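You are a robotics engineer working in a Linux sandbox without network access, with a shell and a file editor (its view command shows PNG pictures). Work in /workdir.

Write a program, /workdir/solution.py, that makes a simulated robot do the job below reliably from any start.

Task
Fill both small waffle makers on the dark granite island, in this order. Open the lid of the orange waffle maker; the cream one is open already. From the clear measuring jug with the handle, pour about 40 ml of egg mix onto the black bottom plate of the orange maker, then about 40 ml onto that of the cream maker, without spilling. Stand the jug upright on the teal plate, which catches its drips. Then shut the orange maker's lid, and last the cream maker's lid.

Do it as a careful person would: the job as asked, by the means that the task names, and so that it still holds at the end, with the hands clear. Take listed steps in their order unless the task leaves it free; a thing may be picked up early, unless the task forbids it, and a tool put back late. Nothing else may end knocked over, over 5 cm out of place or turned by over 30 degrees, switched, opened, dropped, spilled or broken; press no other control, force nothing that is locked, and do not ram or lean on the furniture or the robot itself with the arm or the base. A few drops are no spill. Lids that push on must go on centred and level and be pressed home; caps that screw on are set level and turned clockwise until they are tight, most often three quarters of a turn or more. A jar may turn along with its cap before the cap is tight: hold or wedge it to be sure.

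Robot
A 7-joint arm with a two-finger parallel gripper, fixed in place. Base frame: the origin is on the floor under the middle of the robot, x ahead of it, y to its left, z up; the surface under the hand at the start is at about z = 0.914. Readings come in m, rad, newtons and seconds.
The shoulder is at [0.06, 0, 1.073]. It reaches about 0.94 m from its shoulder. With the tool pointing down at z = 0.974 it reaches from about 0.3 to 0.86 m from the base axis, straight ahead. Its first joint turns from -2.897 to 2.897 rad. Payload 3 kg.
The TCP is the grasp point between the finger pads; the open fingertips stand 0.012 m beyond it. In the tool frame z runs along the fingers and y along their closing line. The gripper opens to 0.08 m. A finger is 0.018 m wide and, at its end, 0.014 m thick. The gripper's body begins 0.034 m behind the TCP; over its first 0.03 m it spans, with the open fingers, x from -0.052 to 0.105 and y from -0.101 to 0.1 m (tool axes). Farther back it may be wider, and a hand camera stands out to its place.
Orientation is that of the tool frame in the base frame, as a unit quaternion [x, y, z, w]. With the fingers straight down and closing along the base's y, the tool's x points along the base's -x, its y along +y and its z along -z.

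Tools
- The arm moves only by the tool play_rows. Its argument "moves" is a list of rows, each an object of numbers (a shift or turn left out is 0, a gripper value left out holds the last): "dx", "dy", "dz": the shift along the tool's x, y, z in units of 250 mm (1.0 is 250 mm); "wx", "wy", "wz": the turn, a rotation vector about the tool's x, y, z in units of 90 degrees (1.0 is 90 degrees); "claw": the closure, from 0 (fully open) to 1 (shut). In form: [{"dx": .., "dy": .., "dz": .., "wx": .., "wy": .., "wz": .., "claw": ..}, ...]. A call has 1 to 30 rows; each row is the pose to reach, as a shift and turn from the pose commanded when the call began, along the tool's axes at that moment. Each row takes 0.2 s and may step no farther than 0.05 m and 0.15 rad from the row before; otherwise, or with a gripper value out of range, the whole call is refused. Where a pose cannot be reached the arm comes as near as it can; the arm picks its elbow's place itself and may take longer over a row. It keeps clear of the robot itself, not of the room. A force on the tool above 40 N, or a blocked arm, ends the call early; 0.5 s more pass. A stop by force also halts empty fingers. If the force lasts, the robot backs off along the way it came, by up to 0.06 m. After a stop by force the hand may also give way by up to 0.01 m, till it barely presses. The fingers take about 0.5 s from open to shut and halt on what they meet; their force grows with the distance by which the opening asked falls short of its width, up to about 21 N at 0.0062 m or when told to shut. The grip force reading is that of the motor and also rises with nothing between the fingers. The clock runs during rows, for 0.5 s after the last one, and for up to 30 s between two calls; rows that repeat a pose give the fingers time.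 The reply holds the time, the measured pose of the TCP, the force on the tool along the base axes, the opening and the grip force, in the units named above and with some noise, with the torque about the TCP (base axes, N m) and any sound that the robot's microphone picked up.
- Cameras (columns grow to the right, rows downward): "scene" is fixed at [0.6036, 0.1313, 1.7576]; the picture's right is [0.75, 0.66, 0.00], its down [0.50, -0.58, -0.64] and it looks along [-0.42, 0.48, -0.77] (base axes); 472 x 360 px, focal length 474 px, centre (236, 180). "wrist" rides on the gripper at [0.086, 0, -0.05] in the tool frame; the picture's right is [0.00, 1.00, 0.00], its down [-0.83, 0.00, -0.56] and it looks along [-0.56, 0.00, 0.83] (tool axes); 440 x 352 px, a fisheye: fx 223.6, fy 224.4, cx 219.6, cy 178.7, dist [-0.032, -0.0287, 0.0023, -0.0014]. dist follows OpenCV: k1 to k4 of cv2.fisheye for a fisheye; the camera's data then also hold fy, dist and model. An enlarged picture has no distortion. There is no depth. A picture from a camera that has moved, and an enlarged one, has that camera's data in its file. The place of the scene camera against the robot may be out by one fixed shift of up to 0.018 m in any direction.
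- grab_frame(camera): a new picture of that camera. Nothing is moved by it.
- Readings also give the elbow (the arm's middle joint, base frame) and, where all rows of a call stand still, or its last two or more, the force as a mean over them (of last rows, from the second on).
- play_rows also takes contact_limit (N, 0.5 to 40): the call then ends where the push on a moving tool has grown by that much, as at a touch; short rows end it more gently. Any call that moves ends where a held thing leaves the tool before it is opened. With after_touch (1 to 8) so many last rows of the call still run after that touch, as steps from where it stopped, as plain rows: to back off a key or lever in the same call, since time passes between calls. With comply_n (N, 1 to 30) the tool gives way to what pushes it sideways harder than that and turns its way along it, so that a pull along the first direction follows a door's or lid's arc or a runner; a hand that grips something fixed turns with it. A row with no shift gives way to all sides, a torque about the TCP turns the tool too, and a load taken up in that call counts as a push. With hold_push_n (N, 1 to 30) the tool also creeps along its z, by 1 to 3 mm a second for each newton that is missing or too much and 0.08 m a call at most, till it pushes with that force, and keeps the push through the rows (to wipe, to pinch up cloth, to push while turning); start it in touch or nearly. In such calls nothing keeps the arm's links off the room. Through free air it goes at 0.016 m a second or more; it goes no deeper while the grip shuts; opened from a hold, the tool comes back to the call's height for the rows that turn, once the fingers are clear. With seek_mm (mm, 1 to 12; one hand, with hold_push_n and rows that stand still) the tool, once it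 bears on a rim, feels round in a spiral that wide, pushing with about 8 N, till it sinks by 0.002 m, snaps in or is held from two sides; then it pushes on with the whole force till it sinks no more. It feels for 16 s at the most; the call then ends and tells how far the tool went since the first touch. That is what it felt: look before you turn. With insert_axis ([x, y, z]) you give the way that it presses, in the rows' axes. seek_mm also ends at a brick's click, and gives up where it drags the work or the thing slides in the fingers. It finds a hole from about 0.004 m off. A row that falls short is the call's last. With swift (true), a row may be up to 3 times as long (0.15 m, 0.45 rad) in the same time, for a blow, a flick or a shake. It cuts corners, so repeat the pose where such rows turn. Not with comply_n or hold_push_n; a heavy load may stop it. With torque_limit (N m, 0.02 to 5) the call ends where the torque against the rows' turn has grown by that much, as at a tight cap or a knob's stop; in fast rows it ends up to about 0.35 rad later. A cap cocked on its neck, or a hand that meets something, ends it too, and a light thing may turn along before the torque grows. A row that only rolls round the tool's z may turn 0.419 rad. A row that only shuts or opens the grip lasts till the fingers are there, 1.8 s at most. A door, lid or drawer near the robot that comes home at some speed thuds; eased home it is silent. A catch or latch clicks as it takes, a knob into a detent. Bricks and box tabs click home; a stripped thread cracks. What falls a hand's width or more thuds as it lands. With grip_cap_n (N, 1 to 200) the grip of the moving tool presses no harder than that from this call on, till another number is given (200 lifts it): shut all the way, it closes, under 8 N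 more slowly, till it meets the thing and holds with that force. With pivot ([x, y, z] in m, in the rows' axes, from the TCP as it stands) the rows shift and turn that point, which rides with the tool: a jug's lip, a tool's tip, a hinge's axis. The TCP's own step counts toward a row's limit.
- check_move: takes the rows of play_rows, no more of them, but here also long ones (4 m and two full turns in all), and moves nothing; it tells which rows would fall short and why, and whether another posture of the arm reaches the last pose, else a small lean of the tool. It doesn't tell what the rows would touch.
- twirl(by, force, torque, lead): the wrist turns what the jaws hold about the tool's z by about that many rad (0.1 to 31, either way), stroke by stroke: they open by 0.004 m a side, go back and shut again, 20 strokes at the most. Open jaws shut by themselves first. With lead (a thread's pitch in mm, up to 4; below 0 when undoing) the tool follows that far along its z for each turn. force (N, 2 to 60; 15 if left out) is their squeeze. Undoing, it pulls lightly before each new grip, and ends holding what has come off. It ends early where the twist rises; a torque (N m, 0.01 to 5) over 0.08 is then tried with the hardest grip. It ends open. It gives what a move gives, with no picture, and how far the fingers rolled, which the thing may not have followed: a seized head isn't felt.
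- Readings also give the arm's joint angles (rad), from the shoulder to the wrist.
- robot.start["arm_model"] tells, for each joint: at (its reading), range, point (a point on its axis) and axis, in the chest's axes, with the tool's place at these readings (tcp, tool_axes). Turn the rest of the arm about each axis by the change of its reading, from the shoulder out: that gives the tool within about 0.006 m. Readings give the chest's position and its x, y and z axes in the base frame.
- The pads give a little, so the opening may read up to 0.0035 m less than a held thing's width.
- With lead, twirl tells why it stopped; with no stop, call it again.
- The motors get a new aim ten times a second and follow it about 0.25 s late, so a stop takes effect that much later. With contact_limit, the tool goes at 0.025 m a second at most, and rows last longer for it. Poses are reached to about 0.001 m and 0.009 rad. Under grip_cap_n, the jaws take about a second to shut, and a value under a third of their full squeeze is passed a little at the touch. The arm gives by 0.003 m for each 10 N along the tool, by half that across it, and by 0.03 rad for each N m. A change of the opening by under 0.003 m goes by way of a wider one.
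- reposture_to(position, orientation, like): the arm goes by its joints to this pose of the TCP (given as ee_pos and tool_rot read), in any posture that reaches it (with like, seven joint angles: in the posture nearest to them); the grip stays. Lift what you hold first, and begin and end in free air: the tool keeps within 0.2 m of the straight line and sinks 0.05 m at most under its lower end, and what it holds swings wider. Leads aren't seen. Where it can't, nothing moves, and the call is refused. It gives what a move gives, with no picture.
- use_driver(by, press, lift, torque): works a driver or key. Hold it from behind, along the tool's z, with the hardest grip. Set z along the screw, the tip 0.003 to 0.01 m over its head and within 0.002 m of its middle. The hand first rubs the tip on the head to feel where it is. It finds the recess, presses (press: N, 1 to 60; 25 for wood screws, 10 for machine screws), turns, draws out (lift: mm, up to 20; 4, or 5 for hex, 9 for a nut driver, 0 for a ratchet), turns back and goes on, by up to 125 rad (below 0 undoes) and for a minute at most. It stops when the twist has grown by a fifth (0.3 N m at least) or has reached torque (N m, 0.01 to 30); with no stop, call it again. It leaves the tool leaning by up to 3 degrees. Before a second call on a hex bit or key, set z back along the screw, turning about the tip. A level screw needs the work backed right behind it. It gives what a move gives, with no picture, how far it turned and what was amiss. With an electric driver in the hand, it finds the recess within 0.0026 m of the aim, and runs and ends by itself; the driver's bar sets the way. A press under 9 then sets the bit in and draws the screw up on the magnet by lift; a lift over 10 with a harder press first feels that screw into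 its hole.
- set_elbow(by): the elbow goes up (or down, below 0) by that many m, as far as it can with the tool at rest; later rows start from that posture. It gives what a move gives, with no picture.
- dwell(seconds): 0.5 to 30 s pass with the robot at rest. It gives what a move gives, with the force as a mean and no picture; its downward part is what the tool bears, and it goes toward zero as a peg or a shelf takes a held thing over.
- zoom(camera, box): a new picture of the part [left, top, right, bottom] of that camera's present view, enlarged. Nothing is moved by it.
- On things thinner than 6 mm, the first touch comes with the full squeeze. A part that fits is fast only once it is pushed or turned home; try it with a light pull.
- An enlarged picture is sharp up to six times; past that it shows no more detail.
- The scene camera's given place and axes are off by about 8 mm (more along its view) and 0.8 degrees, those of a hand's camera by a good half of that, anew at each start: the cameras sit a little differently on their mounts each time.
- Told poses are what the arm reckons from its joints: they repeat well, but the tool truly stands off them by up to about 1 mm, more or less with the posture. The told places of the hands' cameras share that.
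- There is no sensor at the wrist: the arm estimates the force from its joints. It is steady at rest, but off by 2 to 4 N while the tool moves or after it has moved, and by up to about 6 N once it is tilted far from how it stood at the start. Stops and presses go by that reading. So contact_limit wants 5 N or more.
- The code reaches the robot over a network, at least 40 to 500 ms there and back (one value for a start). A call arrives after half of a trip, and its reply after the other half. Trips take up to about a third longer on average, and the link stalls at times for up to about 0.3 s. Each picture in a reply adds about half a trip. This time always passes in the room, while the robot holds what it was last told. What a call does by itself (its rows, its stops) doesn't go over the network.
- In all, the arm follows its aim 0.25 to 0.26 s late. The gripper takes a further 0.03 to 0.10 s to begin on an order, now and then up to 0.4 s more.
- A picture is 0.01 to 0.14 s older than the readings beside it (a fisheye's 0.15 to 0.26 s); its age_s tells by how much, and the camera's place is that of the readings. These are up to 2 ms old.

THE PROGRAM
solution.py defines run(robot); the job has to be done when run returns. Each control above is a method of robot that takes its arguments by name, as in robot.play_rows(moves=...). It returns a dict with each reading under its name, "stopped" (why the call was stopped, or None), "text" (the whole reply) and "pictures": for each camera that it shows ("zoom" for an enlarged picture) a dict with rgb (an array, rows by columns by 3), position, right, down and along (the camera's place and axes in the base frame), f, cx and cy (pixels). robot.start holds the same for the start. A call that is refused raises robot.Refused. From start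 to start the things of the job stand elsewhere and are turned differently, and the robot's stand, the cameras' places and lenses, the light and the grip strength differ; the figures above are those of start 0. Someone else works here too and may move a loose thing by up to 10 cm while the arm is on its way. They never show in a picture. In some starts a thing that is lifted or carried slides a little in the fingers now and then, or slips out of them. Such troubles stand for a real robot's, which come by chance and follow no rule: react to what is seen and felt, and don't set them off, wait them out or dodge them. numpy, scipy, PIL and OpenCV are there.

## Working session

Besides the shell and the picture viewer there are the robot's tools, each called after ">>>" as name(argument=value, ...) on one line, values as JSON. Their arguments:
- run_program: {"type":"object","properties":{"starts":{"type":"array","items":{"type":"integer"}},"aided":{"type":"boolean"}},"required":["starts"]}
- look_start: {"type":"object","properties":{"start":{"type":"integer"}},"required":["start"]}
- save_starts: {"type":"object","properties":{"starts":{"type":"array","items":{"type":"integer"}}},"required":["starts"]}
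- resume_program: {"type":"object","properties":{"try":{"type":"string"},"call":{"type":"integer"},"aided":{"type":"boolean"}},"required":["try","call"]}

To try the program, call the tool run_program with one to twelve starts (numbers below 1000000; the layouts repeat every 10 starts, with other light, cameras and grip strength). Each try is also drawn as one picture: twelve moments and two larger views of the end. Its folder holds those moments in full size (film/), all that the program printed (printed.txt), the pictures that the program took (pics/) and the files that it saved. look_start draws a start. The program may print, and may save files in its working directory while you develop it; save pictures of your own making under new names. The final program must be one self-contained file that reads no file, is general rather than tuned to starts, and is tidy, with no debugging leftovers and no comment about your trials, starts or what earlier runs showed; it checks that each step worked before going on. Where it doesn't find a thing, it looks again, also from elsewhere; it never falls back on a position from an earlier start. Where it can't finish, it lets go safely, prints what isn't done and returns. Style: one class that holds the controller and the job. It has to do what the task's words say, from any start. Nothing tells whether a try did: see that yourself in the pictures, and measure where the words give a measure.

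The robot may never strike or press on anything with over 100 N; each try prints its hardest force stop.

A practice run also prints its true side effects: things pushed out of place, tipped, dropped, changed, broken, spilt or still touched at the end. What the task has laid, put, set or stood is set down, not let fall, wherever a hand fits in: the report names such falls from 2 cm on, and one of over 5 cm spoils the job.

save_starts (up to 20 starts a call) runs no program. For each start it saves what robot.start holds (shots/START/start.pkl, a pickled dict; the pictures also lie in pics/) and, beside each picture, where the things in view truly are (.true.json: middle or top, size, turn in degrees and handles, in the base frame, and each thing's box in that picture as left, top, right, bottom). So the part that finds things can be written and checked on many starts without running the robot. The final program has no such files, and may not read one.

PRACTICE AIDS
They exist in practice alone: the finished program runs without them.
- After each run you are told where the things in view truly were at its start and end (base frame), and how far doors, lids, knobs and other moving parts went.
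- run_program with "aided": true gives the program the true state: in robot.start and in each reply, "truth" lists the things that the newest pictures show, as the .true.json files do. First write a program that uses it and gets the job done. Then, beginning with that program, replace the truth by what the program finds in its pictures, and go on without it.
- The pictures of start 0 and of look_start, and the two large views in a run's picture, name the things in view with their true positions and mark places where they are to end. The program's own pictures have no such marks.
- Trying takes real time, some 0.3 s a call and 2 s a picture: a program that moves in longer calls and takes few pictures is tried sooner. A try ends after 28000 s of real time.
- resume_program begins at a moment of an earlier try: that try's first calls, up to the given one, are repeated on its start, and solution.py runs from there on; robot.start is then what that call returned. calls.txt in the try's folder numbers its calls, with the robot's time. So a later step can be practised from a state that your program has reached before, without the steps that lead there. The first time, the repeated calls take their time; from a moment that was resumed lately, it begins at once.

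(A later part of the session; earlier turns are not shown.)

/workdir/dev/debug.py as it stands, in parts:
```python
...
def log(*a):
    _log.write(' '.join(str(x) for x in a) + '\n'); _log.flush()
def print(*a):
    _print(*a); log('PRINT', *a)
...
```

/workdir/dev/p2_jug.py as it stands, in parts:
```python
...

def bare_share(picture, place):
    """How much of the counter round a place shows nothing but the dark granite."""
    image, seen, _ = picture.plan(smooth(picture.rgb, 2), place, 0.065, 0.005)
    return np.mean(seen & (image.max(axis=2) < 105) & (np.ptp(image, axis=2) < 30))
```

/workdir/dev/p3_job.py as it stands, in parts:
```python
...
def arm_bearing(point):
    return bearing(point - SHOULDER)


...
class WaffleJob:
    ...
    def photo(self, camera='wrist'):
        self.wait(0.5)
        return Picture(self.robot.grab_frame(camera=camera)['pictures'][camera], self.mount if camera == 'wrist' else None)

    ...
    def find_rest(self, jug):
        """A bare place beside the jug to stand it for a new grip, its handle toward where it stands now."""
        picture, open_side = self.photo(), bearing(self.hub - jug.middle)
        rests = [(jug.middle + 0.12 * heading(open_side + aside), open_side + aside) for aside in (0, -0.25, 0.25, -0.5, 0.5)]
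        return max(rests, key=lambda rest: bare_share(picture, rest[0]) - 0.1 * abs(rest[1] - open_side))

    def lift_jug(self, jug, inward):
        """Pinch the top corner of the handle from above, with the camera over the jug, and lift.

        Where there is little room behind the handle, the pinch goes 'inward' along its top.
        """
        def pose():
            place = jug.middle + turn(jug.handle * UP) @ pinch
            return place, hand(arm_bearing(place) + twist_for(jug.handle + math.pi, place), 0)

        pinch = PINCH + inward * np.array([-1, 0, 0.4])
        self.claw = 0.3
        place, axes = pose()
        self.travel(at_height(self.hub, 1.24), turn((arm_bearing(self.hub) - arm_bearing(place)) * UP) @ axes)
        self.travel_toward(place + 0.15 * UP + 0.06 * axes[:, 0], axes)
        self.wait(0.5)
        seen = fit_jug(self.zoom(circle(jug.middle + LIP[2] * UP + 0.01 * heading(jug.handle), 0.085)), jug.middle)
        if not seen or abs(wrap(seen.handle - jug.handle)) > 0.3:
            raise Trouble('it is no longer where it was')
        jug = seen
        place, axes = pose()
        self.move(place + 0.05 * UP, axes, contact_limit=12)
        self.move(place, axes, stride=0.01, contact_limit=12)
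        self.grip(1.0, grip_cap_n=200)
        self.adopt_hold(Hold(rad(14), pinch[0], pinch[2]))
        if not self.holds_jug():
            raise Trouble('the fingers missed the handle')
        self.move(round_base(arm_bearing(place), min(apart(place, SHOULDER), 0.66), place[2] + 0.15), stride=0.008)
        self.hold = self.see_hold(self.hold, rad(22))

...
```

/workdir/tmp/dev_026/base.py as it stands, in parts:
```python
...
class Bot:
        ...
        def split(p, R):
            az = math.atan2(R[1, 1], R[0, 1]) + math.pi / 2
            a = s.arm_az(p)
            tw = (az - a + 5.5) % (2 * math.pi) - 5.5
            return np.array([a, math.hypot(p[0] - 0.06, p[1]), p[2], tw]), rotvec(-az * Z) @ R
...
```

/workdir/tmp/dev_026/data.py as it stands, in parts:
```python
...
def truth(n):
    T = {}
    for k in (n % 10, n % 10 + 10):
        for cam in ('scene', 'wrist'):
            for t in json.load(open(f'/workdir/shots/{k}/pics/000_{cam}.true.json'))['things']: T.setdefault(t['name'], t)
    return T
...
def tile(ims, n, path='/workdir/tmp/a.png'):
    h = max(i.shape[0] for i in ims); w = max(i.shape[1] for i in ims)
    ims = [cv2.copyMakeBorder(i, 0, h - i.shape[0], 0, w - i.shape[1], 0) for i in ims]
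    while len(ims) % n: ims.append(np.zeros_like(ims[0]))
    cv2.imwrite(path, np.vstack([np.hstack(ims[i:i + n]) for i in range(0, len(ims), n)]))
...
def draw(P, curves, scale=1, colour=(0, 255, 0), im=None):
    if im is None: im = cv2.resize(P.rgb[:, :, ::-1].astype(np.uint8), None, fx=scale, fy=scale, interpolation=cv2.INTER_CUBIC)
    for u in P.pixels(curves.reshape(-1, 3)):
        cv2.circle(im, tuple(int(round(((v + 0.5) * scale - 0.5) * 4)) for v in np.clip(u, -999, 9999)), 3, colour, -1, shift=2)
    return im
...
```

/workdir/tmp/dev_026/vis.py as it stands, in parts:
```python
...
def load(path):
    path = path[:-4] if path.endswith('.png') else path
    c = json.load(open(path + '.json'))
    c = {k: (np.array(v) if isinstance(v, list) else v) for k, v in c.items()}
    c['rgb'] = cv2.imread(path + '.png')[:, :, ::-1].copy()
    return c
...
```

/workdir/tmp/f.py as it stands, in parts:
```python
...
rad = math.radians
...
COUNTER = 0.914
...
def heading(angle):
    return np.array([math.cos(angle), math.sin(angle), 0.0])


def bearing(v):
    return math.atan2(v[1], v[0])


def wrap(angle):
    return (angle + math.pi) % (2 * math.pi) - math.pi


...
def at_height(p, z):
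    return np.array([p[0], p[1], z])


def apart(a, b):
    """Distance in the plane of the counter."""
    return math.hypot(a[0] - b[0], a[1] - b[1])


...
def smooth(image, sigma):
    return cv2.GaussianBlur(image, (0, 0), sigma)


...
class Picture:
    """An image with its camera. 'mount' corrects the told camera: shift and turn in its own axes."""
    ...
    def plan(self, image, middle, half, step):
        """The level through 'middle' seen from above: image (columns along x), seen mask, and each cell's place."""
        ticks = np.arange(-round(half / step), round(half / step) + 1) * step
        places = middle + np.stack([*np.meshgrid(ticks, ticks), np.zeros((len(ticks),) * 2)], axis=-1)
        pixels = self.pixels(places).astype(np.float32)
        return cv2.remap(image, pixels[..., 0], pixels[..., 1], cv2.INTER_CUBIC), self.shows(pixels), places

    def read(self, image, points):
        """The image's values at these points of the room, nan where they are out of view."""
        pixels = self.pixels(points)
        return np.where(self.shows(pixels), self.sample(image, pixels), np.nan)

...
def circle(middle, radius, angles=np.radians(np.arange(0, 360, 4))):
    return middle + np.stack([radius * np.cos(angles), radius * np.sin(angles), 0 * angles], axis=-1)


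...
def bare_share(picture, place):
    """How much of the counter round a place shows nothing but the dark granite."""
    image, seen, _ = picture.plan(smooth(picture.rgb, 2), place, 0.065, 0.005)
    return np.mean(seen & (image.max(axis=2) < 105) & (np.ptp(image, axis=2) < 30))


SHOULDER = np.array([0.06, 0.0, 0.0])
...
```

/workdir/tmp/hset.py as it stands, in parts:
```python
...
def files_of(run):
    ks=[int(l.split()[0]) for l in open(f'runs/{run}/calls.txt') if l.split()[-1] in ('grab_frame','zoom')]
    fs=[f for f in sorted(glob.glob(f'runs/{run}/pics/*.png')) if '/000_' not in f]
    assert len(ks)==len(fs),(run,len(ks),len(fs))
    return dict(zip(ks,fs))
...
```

```bash
cd /workdir && cat > tmp/rest1.py <<'E'
import sys; sys.path.insert(0,'tmp')
from hset import *
N=pickle.load(open('tmp/mounts27.pkl','rb'))
ims=[]
for n in range(10,20):
    run=f'027_start{n}'; F=files_of(run); txt=open(f'runs/{run}/log.txt').read()
    st=[ast.literal_eval(l.split(' ',2)[2]) for l in txt.split('\n') if l.startswith('STATE')][0]
    hub=np.array(st['hub'])
    k,j=re.search(r'\[(\d+) \d+s\] locate Jug\(([-\d.,]+)\)',txt).groups(); j=eval(j); mid=np.array([j[0],j[1],COUNTER])
    kk=max(x for x in F if x<int(k) and 'wrist' in F[x]); P=Picture(load(F[kk]),N[n])
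    side=bearing(hub-mid); rests=[(mid+0.12*heading(side+a),side+a) for a in (0,-0.25,0.25,-0.5,0.5)]
    sc=[bare_share(P,r[0]) for r in rests]; best=max(rests,key=lambda r:bare_share(P,r[0])-0.1*abs(r[1]-side))
    print(n,np.round(sc,2),'rest',best[0].round(3),'r',round(apart(best[0],SHOULDER),3),'twist',round(math.degrees(wrap(best[1]-arm_bearing(best[0])))),'handle-side',round(math.degrees(wrap(rad(j[2])-side))))
    im=draw(P,circle(best[0],0.05),1); draw(P,circle(best[0],0.08),1,(0,0,255),im); ims.append(im)
tile(ims,4)
E
python3 tmp/rest1.py
```

```text
10 [0.66 0.57 0.89 0.58 0.95] rest [0.223 0.445 0.914] r 0.474 twist -66 handle-side -174
11 [0.81 0.71 0.9  0.62 0.85] rest [0.472 0.136 0.914] r 0.434 twist -73 handle-side -157
12 [0.97 0.88 0.91 0.89 0.76] rest [0.187 0.373 0.914] r 0.394 twist -84 handle-side -169
13 [0.79 0.69 0.99 0.71 0.88] rest [0.188 0.431 0.914] r 0.45 twist -82 handle-side -159
14 [0.99 0.91 0.89 0.85 0.8 ] rest [0.214 0.334 0.914] r 0.368 twist -66 handle-side -180
15 [0.98 0.92 0.86 0.86 0.78] rest [0.223 0.333 0.914] r 0.37 twist -59 handle-side 161
16 [0.81 0.67 0.98 0.64 0.89] rest [0.151 0.437 0.914] r 0.447 twist -84 handle-side -79
17 [0.88 0.93 0.78 0.87 0.68] rest [0.38  0.124 0.914] r 0.343 twist -88 handle-side -172
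18 [0.94 0.89 0.92 0.91 0.81] rest [0.161 0.366 0.914] r 0.379 twist -81 handle-side 2
19 [0.95 0.97 0.86 0.97 0.8 ] rest [0.2   0.342 0.914] r 0.37 twist -77 handle-side 8
```

```bash
cd /workdir && sed -i 's/return kind,s\[.run.\],s\[.k.\],T,h,/return kind,s["run"],s["k"],tuple(T),h and tuple(h),/' tmp/h10.py && python3 tmp/h10.py
```

```text
low 14 none []
 mean [ 0.2 -1.6 -1.1  0.8] sd [1.3 1.2 2.  0. ] max [2.7 3.1 4.2 0.9]
wide 29 none []
 mean [-0.5 -0.5  0.1  0.8] sd [1.3 1.9 2.4 0. ] max [3.4 6.5 6.3 1. ]
   027_start16 78  65.1  92.5 122.3 |  62.5  92.7 124.8
   027_start17 77  26.8  90.1 120.2 |  23.5  90.2 122.2
   027_start18 78  24.2  92.0 120.4 |  27.5  93.5 114.0
   027_start18 85  82.6  95.0 120.2 |  80.0  95.6 122.4
zoom 99 none []
 mean [-0.4 -1.2  0.7  0.2] sd [0.5 1.5 1.3 0. ] max [1.7 3.8 4.1 0.3]
```

View /workdir/tmp/a.png

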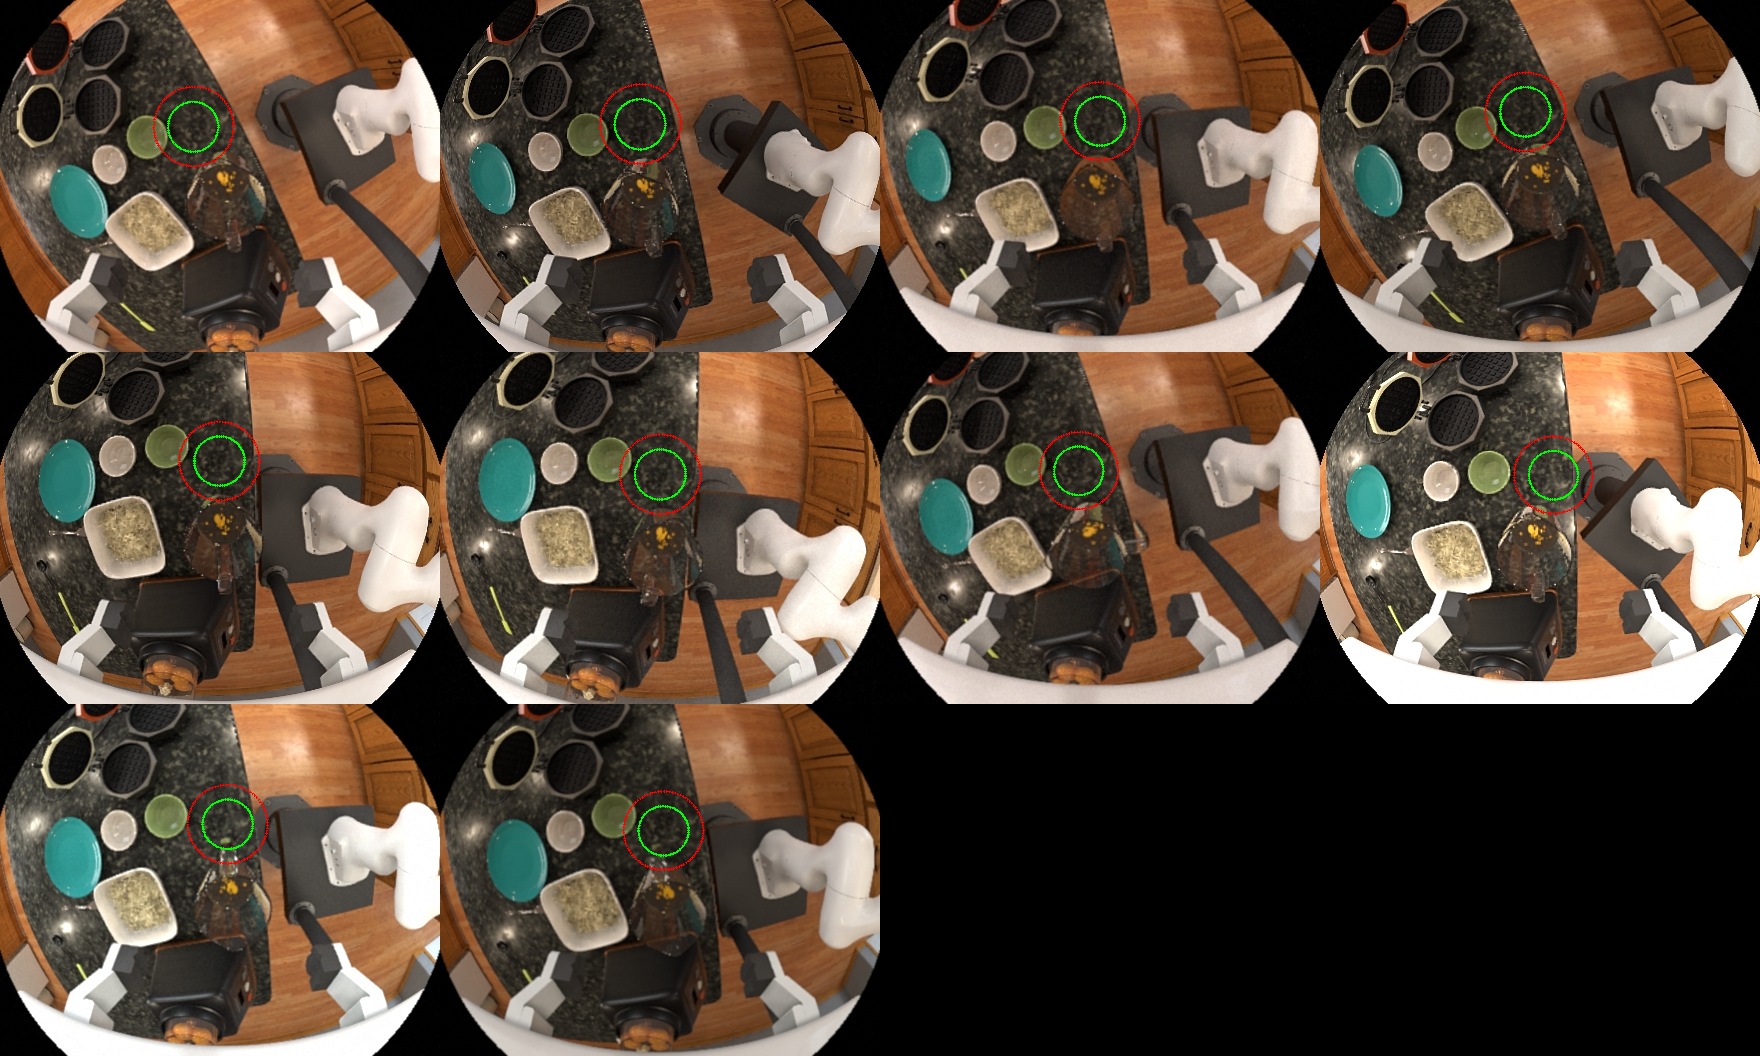

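```bash
cd /workdir && cat > tmp/rest2.py <<'E'
import sys; sys.path.insert(0,'tmp')
from hset import *
N=pickle.load(open('tmp/mounts27.pkl','rb'))
def free_room(picture, middle):
    image, seen, places = picture.plan(smooth(picture.rgb, 2), middle, 0.25, 0.004)
    bare = seen & (image.max(axis=2) < 105) & (np.ptp(image, axis=2) < 30)
    return 0.004*ndimage.distance_transform_edt(ndimage.binary_closing(bare, iterations=2)), places
ims=[]
for n in range(10,20):
    run=f'027_start{n}'; F=files_of(run); txt=open(f'runs/{run}/log.txt').read()
    st=[ast.literal_eval(l.split(' ',2)[2]) for l in txt.split('\n') if l.startswith('STATE')][0]
    hub=np.array(st['hub'])
    k,j=re.search(r'\[(\d+) \d+s\] locate Jug\(([-\d.,]+)\)',txt).groups(); j=eval(j); mid=np.array([j[0],j[1],COUNTER])
    kk=max(x for x in F if x<int(k) and 'wrist' in F[x]); P=Picture(load(F[kk]),N[n])
    side=bearing(hub-mid); rests=[(mid+0.12*heading(side+a),side+a) for a in (0,-0.25,0.25,-0.5,0.5)]
    best=max(rests,key=lambda r:bare_share(P,r[0])-0.1*abs(r[1]-side))
    room,places=free_room(P,mid)
    score=np.minimum(room,0.085)-0.2*np.linalg.norm(places-(mid+0.13*heading(side)),axis=-1)
    b=places.reshape(-1,3)[score.argmax()]
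    T=truth(n)
    if n==10: print({k:(np.round(v.get('centre',v.get('top')),3).tolist(),np.round(v['size'],3).tolist()) for k,v in T.items()})
    bowl=[v for k,v in T.items() if 'green' in k and 'bowl' in k][0]
    print(n,'old',round(apart(best[0],bowl['centre']),3),'new',round(apart(b,bowl['centre']),3),'room',room.ravel()[score.argmax()].round(3),'from jug',round(apart(b,mid),3),'r',round(apart(b,SHOULDER),3),'twist',round(math.degrees(wrap(bearing(b-mid)-arm_bearing(b)))))
    im=draw(P,circle(b,0.05),1); draw(P,circle(b,0.08),1,(0,0,255),im); im=im[:,60:380]
    ims+= [im, cv2.cvtColor(cv2.resize((room/0.09*255).clip(0,255).astype(np.uint8),(200,200)),cv2.COLOR_GRAY2BGR)][:1]
tile(ims,5)
E
python3 tmp/rest2.py
```

```text
Traceback (most recent call last):
  File "/workdir/tmp/rest2.py", line 21, in <module>
    if n==10: print({k:(np.round(v.get('centre',v.get('top')),3).tolist(),np.round(v['size'],3).tolist()) for k,v in T.items()})
                                                                                   ~^^^^^^^^
KeyError: 'size'
```

View /workdir/tmp/a.png

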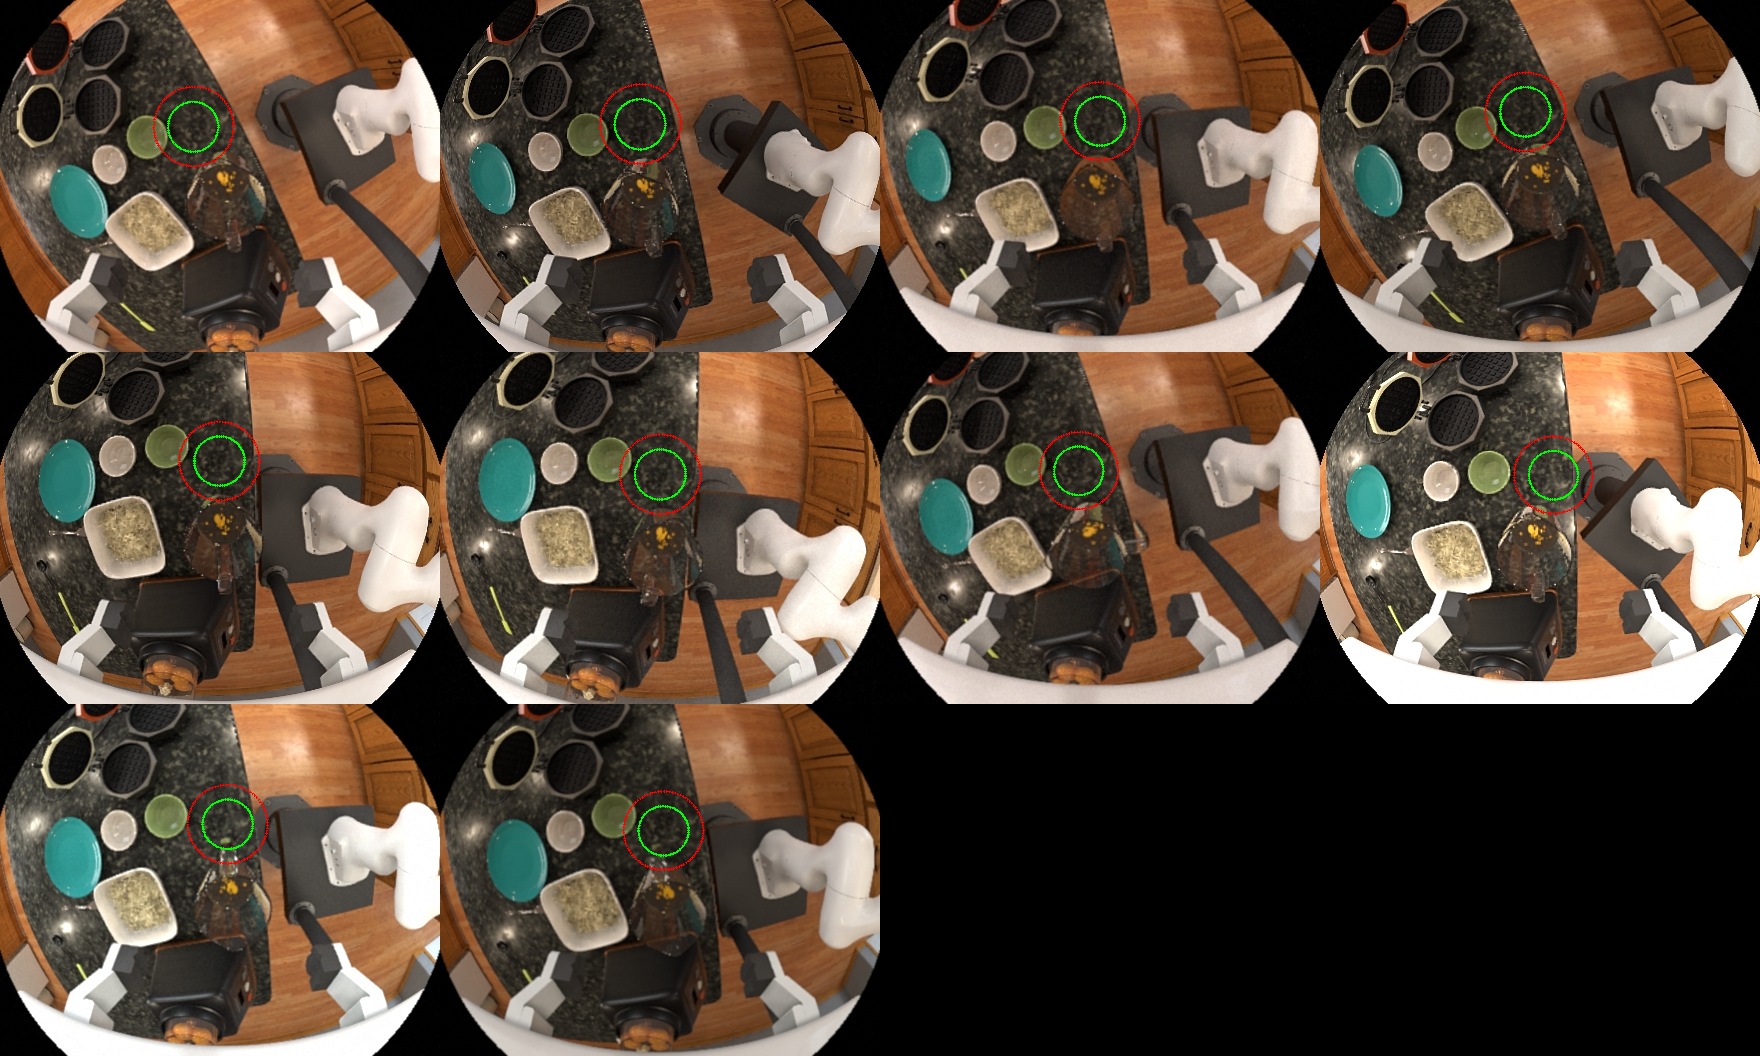

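```bash
cd /workdir && python3 - <<'E'
import sys; sys.path.insert(0,'dev')
from data import *
T=truth(10)
for k,v in T.items(): print(k,{a:b for a,b in v.items() if a not in('name','box')})
E
sed -i '/if n==10: print/d' tmp/rest2.py; python3 tmp/rest2.py
```

```text
orange waffle maker lid {'centre': [0.475, 0.513, 0.981], 'handles': [[0.426, 0.446, 0.98]], 'moves': 'turns', 'axis': [-0.81, 0.59, 0.0], 'pivot': [0.518, 0.573, 0.966], 'now': -0.0, 'shut_open': [0.0, 102.0]}
measuring jug {'centre': [0.09, 0.441, 0.986], 'size': [0.173, 0.12, 0.145], 'yaw': 162.0, 'tilt': 0, 'foot_top_z': [0.914, 1.059], 'handles': [[0.014, 0.466, 0.994]]}
orange waffle maker {'centre': [0.481, 0.522, 0.942], 'size': [0.145, 0.122, 0.057], 'yaw': -126.0, 'tilt': 0, 'foot_top_z': [0.914, 0.971]}
cream waffle maker {'centre': [0.371, 0.595, 0.943], 'size': [0.145, 0.122, 0.057], 'yaw': -120.0, 'tilt': 0, 'foot_top_z': [0.914, 0.971]}
side plate {'centre': [0.22, 0.795, 0.924], 'size': [0.2, 0.197, 0.02], 'yaw': 180.0, 'tilt': 0, 'foot_top_z': [0.914, 0.934]}
cream waffle maker lid {'centre': [0.417, 0.676, 1.035], 'handles': [[0.425, 0.689, 1.116]], 'moves': 'turns', 'axis': [-0.87, 0.5, 0.0], 'pivot': [0.402, 0.649, 0.966], 'now': 102.0, 'shut_open': [0.0, 102.0]}
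blender cup {'centre': [-0.122, 0.542, 1.195], 'size': [0.097, 0.097, 0.175], 'yaw': -176.0, 'tilt': 180, 'foot_top_z': [1.108, 1.283]}
blender lid {'centre': [-0.122, 0.542, 1.107], 'size': [0.107, 0.107, 0.038], 'yaw': -176.0, 'tilt': 180, 'foot_top_z': [1.088, 1.126]}
pulse key {'centre': [-0.079, 0.432, 1.016], 'handles': [[-0.078, 0.43, 1.017]], 'moves': 'slides', 'axis': [-0.06, 0.91, -0.4], 'now': -0.0, 'shut_open': [0.0, 0.002]}
blend key {'centre': [-0.114, 0.43, 1.016], 'handles': [[-0.114, 0.427, 1.017]], 'moves': 'slides', 'axis': [-0.06, 0.91, -0.4], 'now': -0.0, 'shut_open': [0.0, 0.002]}
power key {'centre': [-0.15, 0.427, 1.016], 'handles': [[-0.15, 0.425, 1.017]], 'moves': 'slides', 'axis': [-0.06, 0.91, -0.4], 'now': -0.0, 'shut_open': [0.0, 0.002]}
blender base {'centre': [-0.125, 0.521, 1.02], 'size': [0.186, 0.229, 0.212], 'yaw': -176.0, 'tilt': 0, 'foot_top_z': [0.914, 1.126]}
square white bowl {'centre': [0.08, 0.635, 0.945], 'size': [0.165, 0.165, 0.061], 'yaw': -172.0, 'tilt': 0, 'foot_top_z': [0.914, 0.975]}Traceback (most recent call last):
  File "/workdir/tmp/rest2.py", line 21, in <module>
    bowl=[v for k,v in T.items() if 'green' in k and 'bowl' in k][0]
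         ~~~~~~~~~~~~~~~~~~~~~~~~~~~~~~~~~~~~~~~~~~~~~~~~~~~~~~~~^^^
IndexError: list index out of range
```

```bash
cd /workdir && sed -i "/bowl=\[/d; s/'old',round(apart(best\[0\],bowl\['centre'\]),3),'new',round(apart(b,bowl\['centre'\]),3),/'moved',round(apart(b,best[0]),3),/" tmp/rest2.py; python3 tmp/rest2.py
```

```text
10 moved 0.02 room 0.068 from jug 0.132 r 0.463 twist -71
11 moved 0.096 room 0.084 from jug 0.212 r 0.498 twist -55
12 moved 0.006 room 0.067 from jug 0.118 r 0.4 twist -81
13 moved 0.003 room 0.068 from jug 0.122 r 0.447 twist -83
14 moved 0.024 room 0.078 from jug 0.096 r 0.356 twist -71
15 moved 0.007 room 0.07 from jug 0.116 r 0.364 twist -62
16 moved 0.001 room 0.072 from jug 0.121 r 0.446 twist -84
17 moved 0.022 room 0.066 from jug 0.115 r 0.364 twist -79
18 moved 0.01 room 0.068 from jug 0.12 r 0.389 twist -77
19 moved 0.019 room 0.08 from jug 0.118 r 0.351 twist -86
```

View /workdir/tmp/a.png

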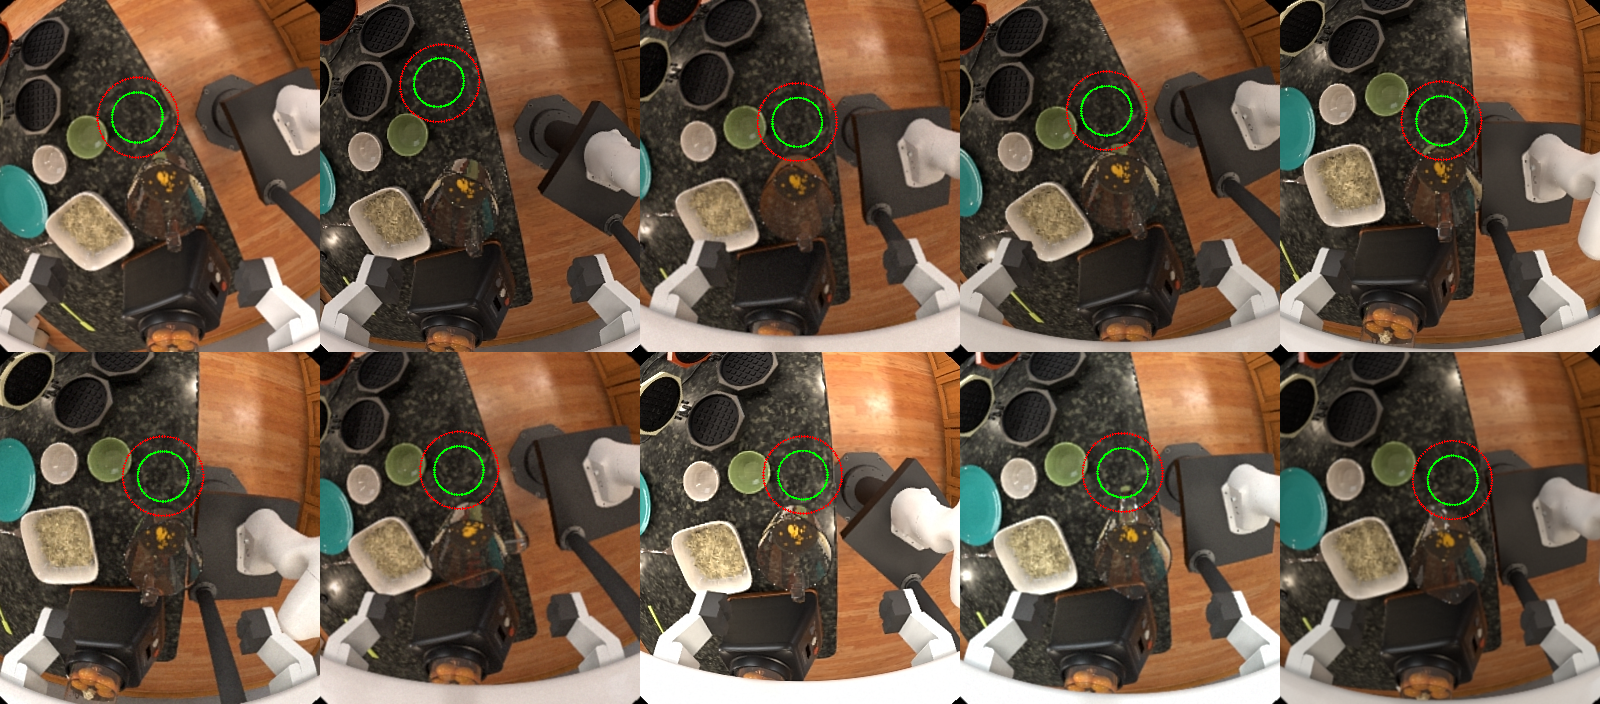

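```bash
cd /workdir && python3 - <<'E'
p='dev/p2_jug.py'; s=open(p).read()
i=s.index('def bare_share')
s=s[:i]+'''def bare_place(picture, near):
    """The place closest to 'near' where nothing but dark granite shows, with room enough for the jug."""
    step = 0.004
    image, seen, places = picture.plan(smooth(picture.rgb, 2), near, 0.16, step)
    bare = seen & (image.max(axis=2) < 105) & (np.ptp(image, axis=2) < 30)
    room = step * ndimage.distance_transform_edt(ndimage.binary_closing(bare, iterations=2))
    score = np.minimum(room, 0.068) - 0.2 * np.linalg.norm(places - near, axis=-1)
    return places.reshape(-1, 3)[score.argmax()]
'''
open(p,'w').write(s)
p='dev/p3_job.py'; s=open(p).read()
a=s.index('        picture, open_side = self.photo()'); b=s.index('    def lift_jug')
s=s[:a]+'''        open_side = bearing(self.hub - jug.middle)
        return bare_place(self.photo(), at_height(jug.middle + 0.13 * heading(open_side), COUNTER)), open_side

'''+s[b:]
s=s.replace('"""A bare place beside the jug to stand it for a new grip, its handle toward where it stands now."""','"""A bare place beside the jug where it can stand for a new grip, and the bearing of its spout there."""')
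open(p,'w').write(s)
E
dev/build.sh dev/debug.py && rm -rf tmp/dev_028 && cp -r dev tmp/dev_028
```

```text
(no output)
```

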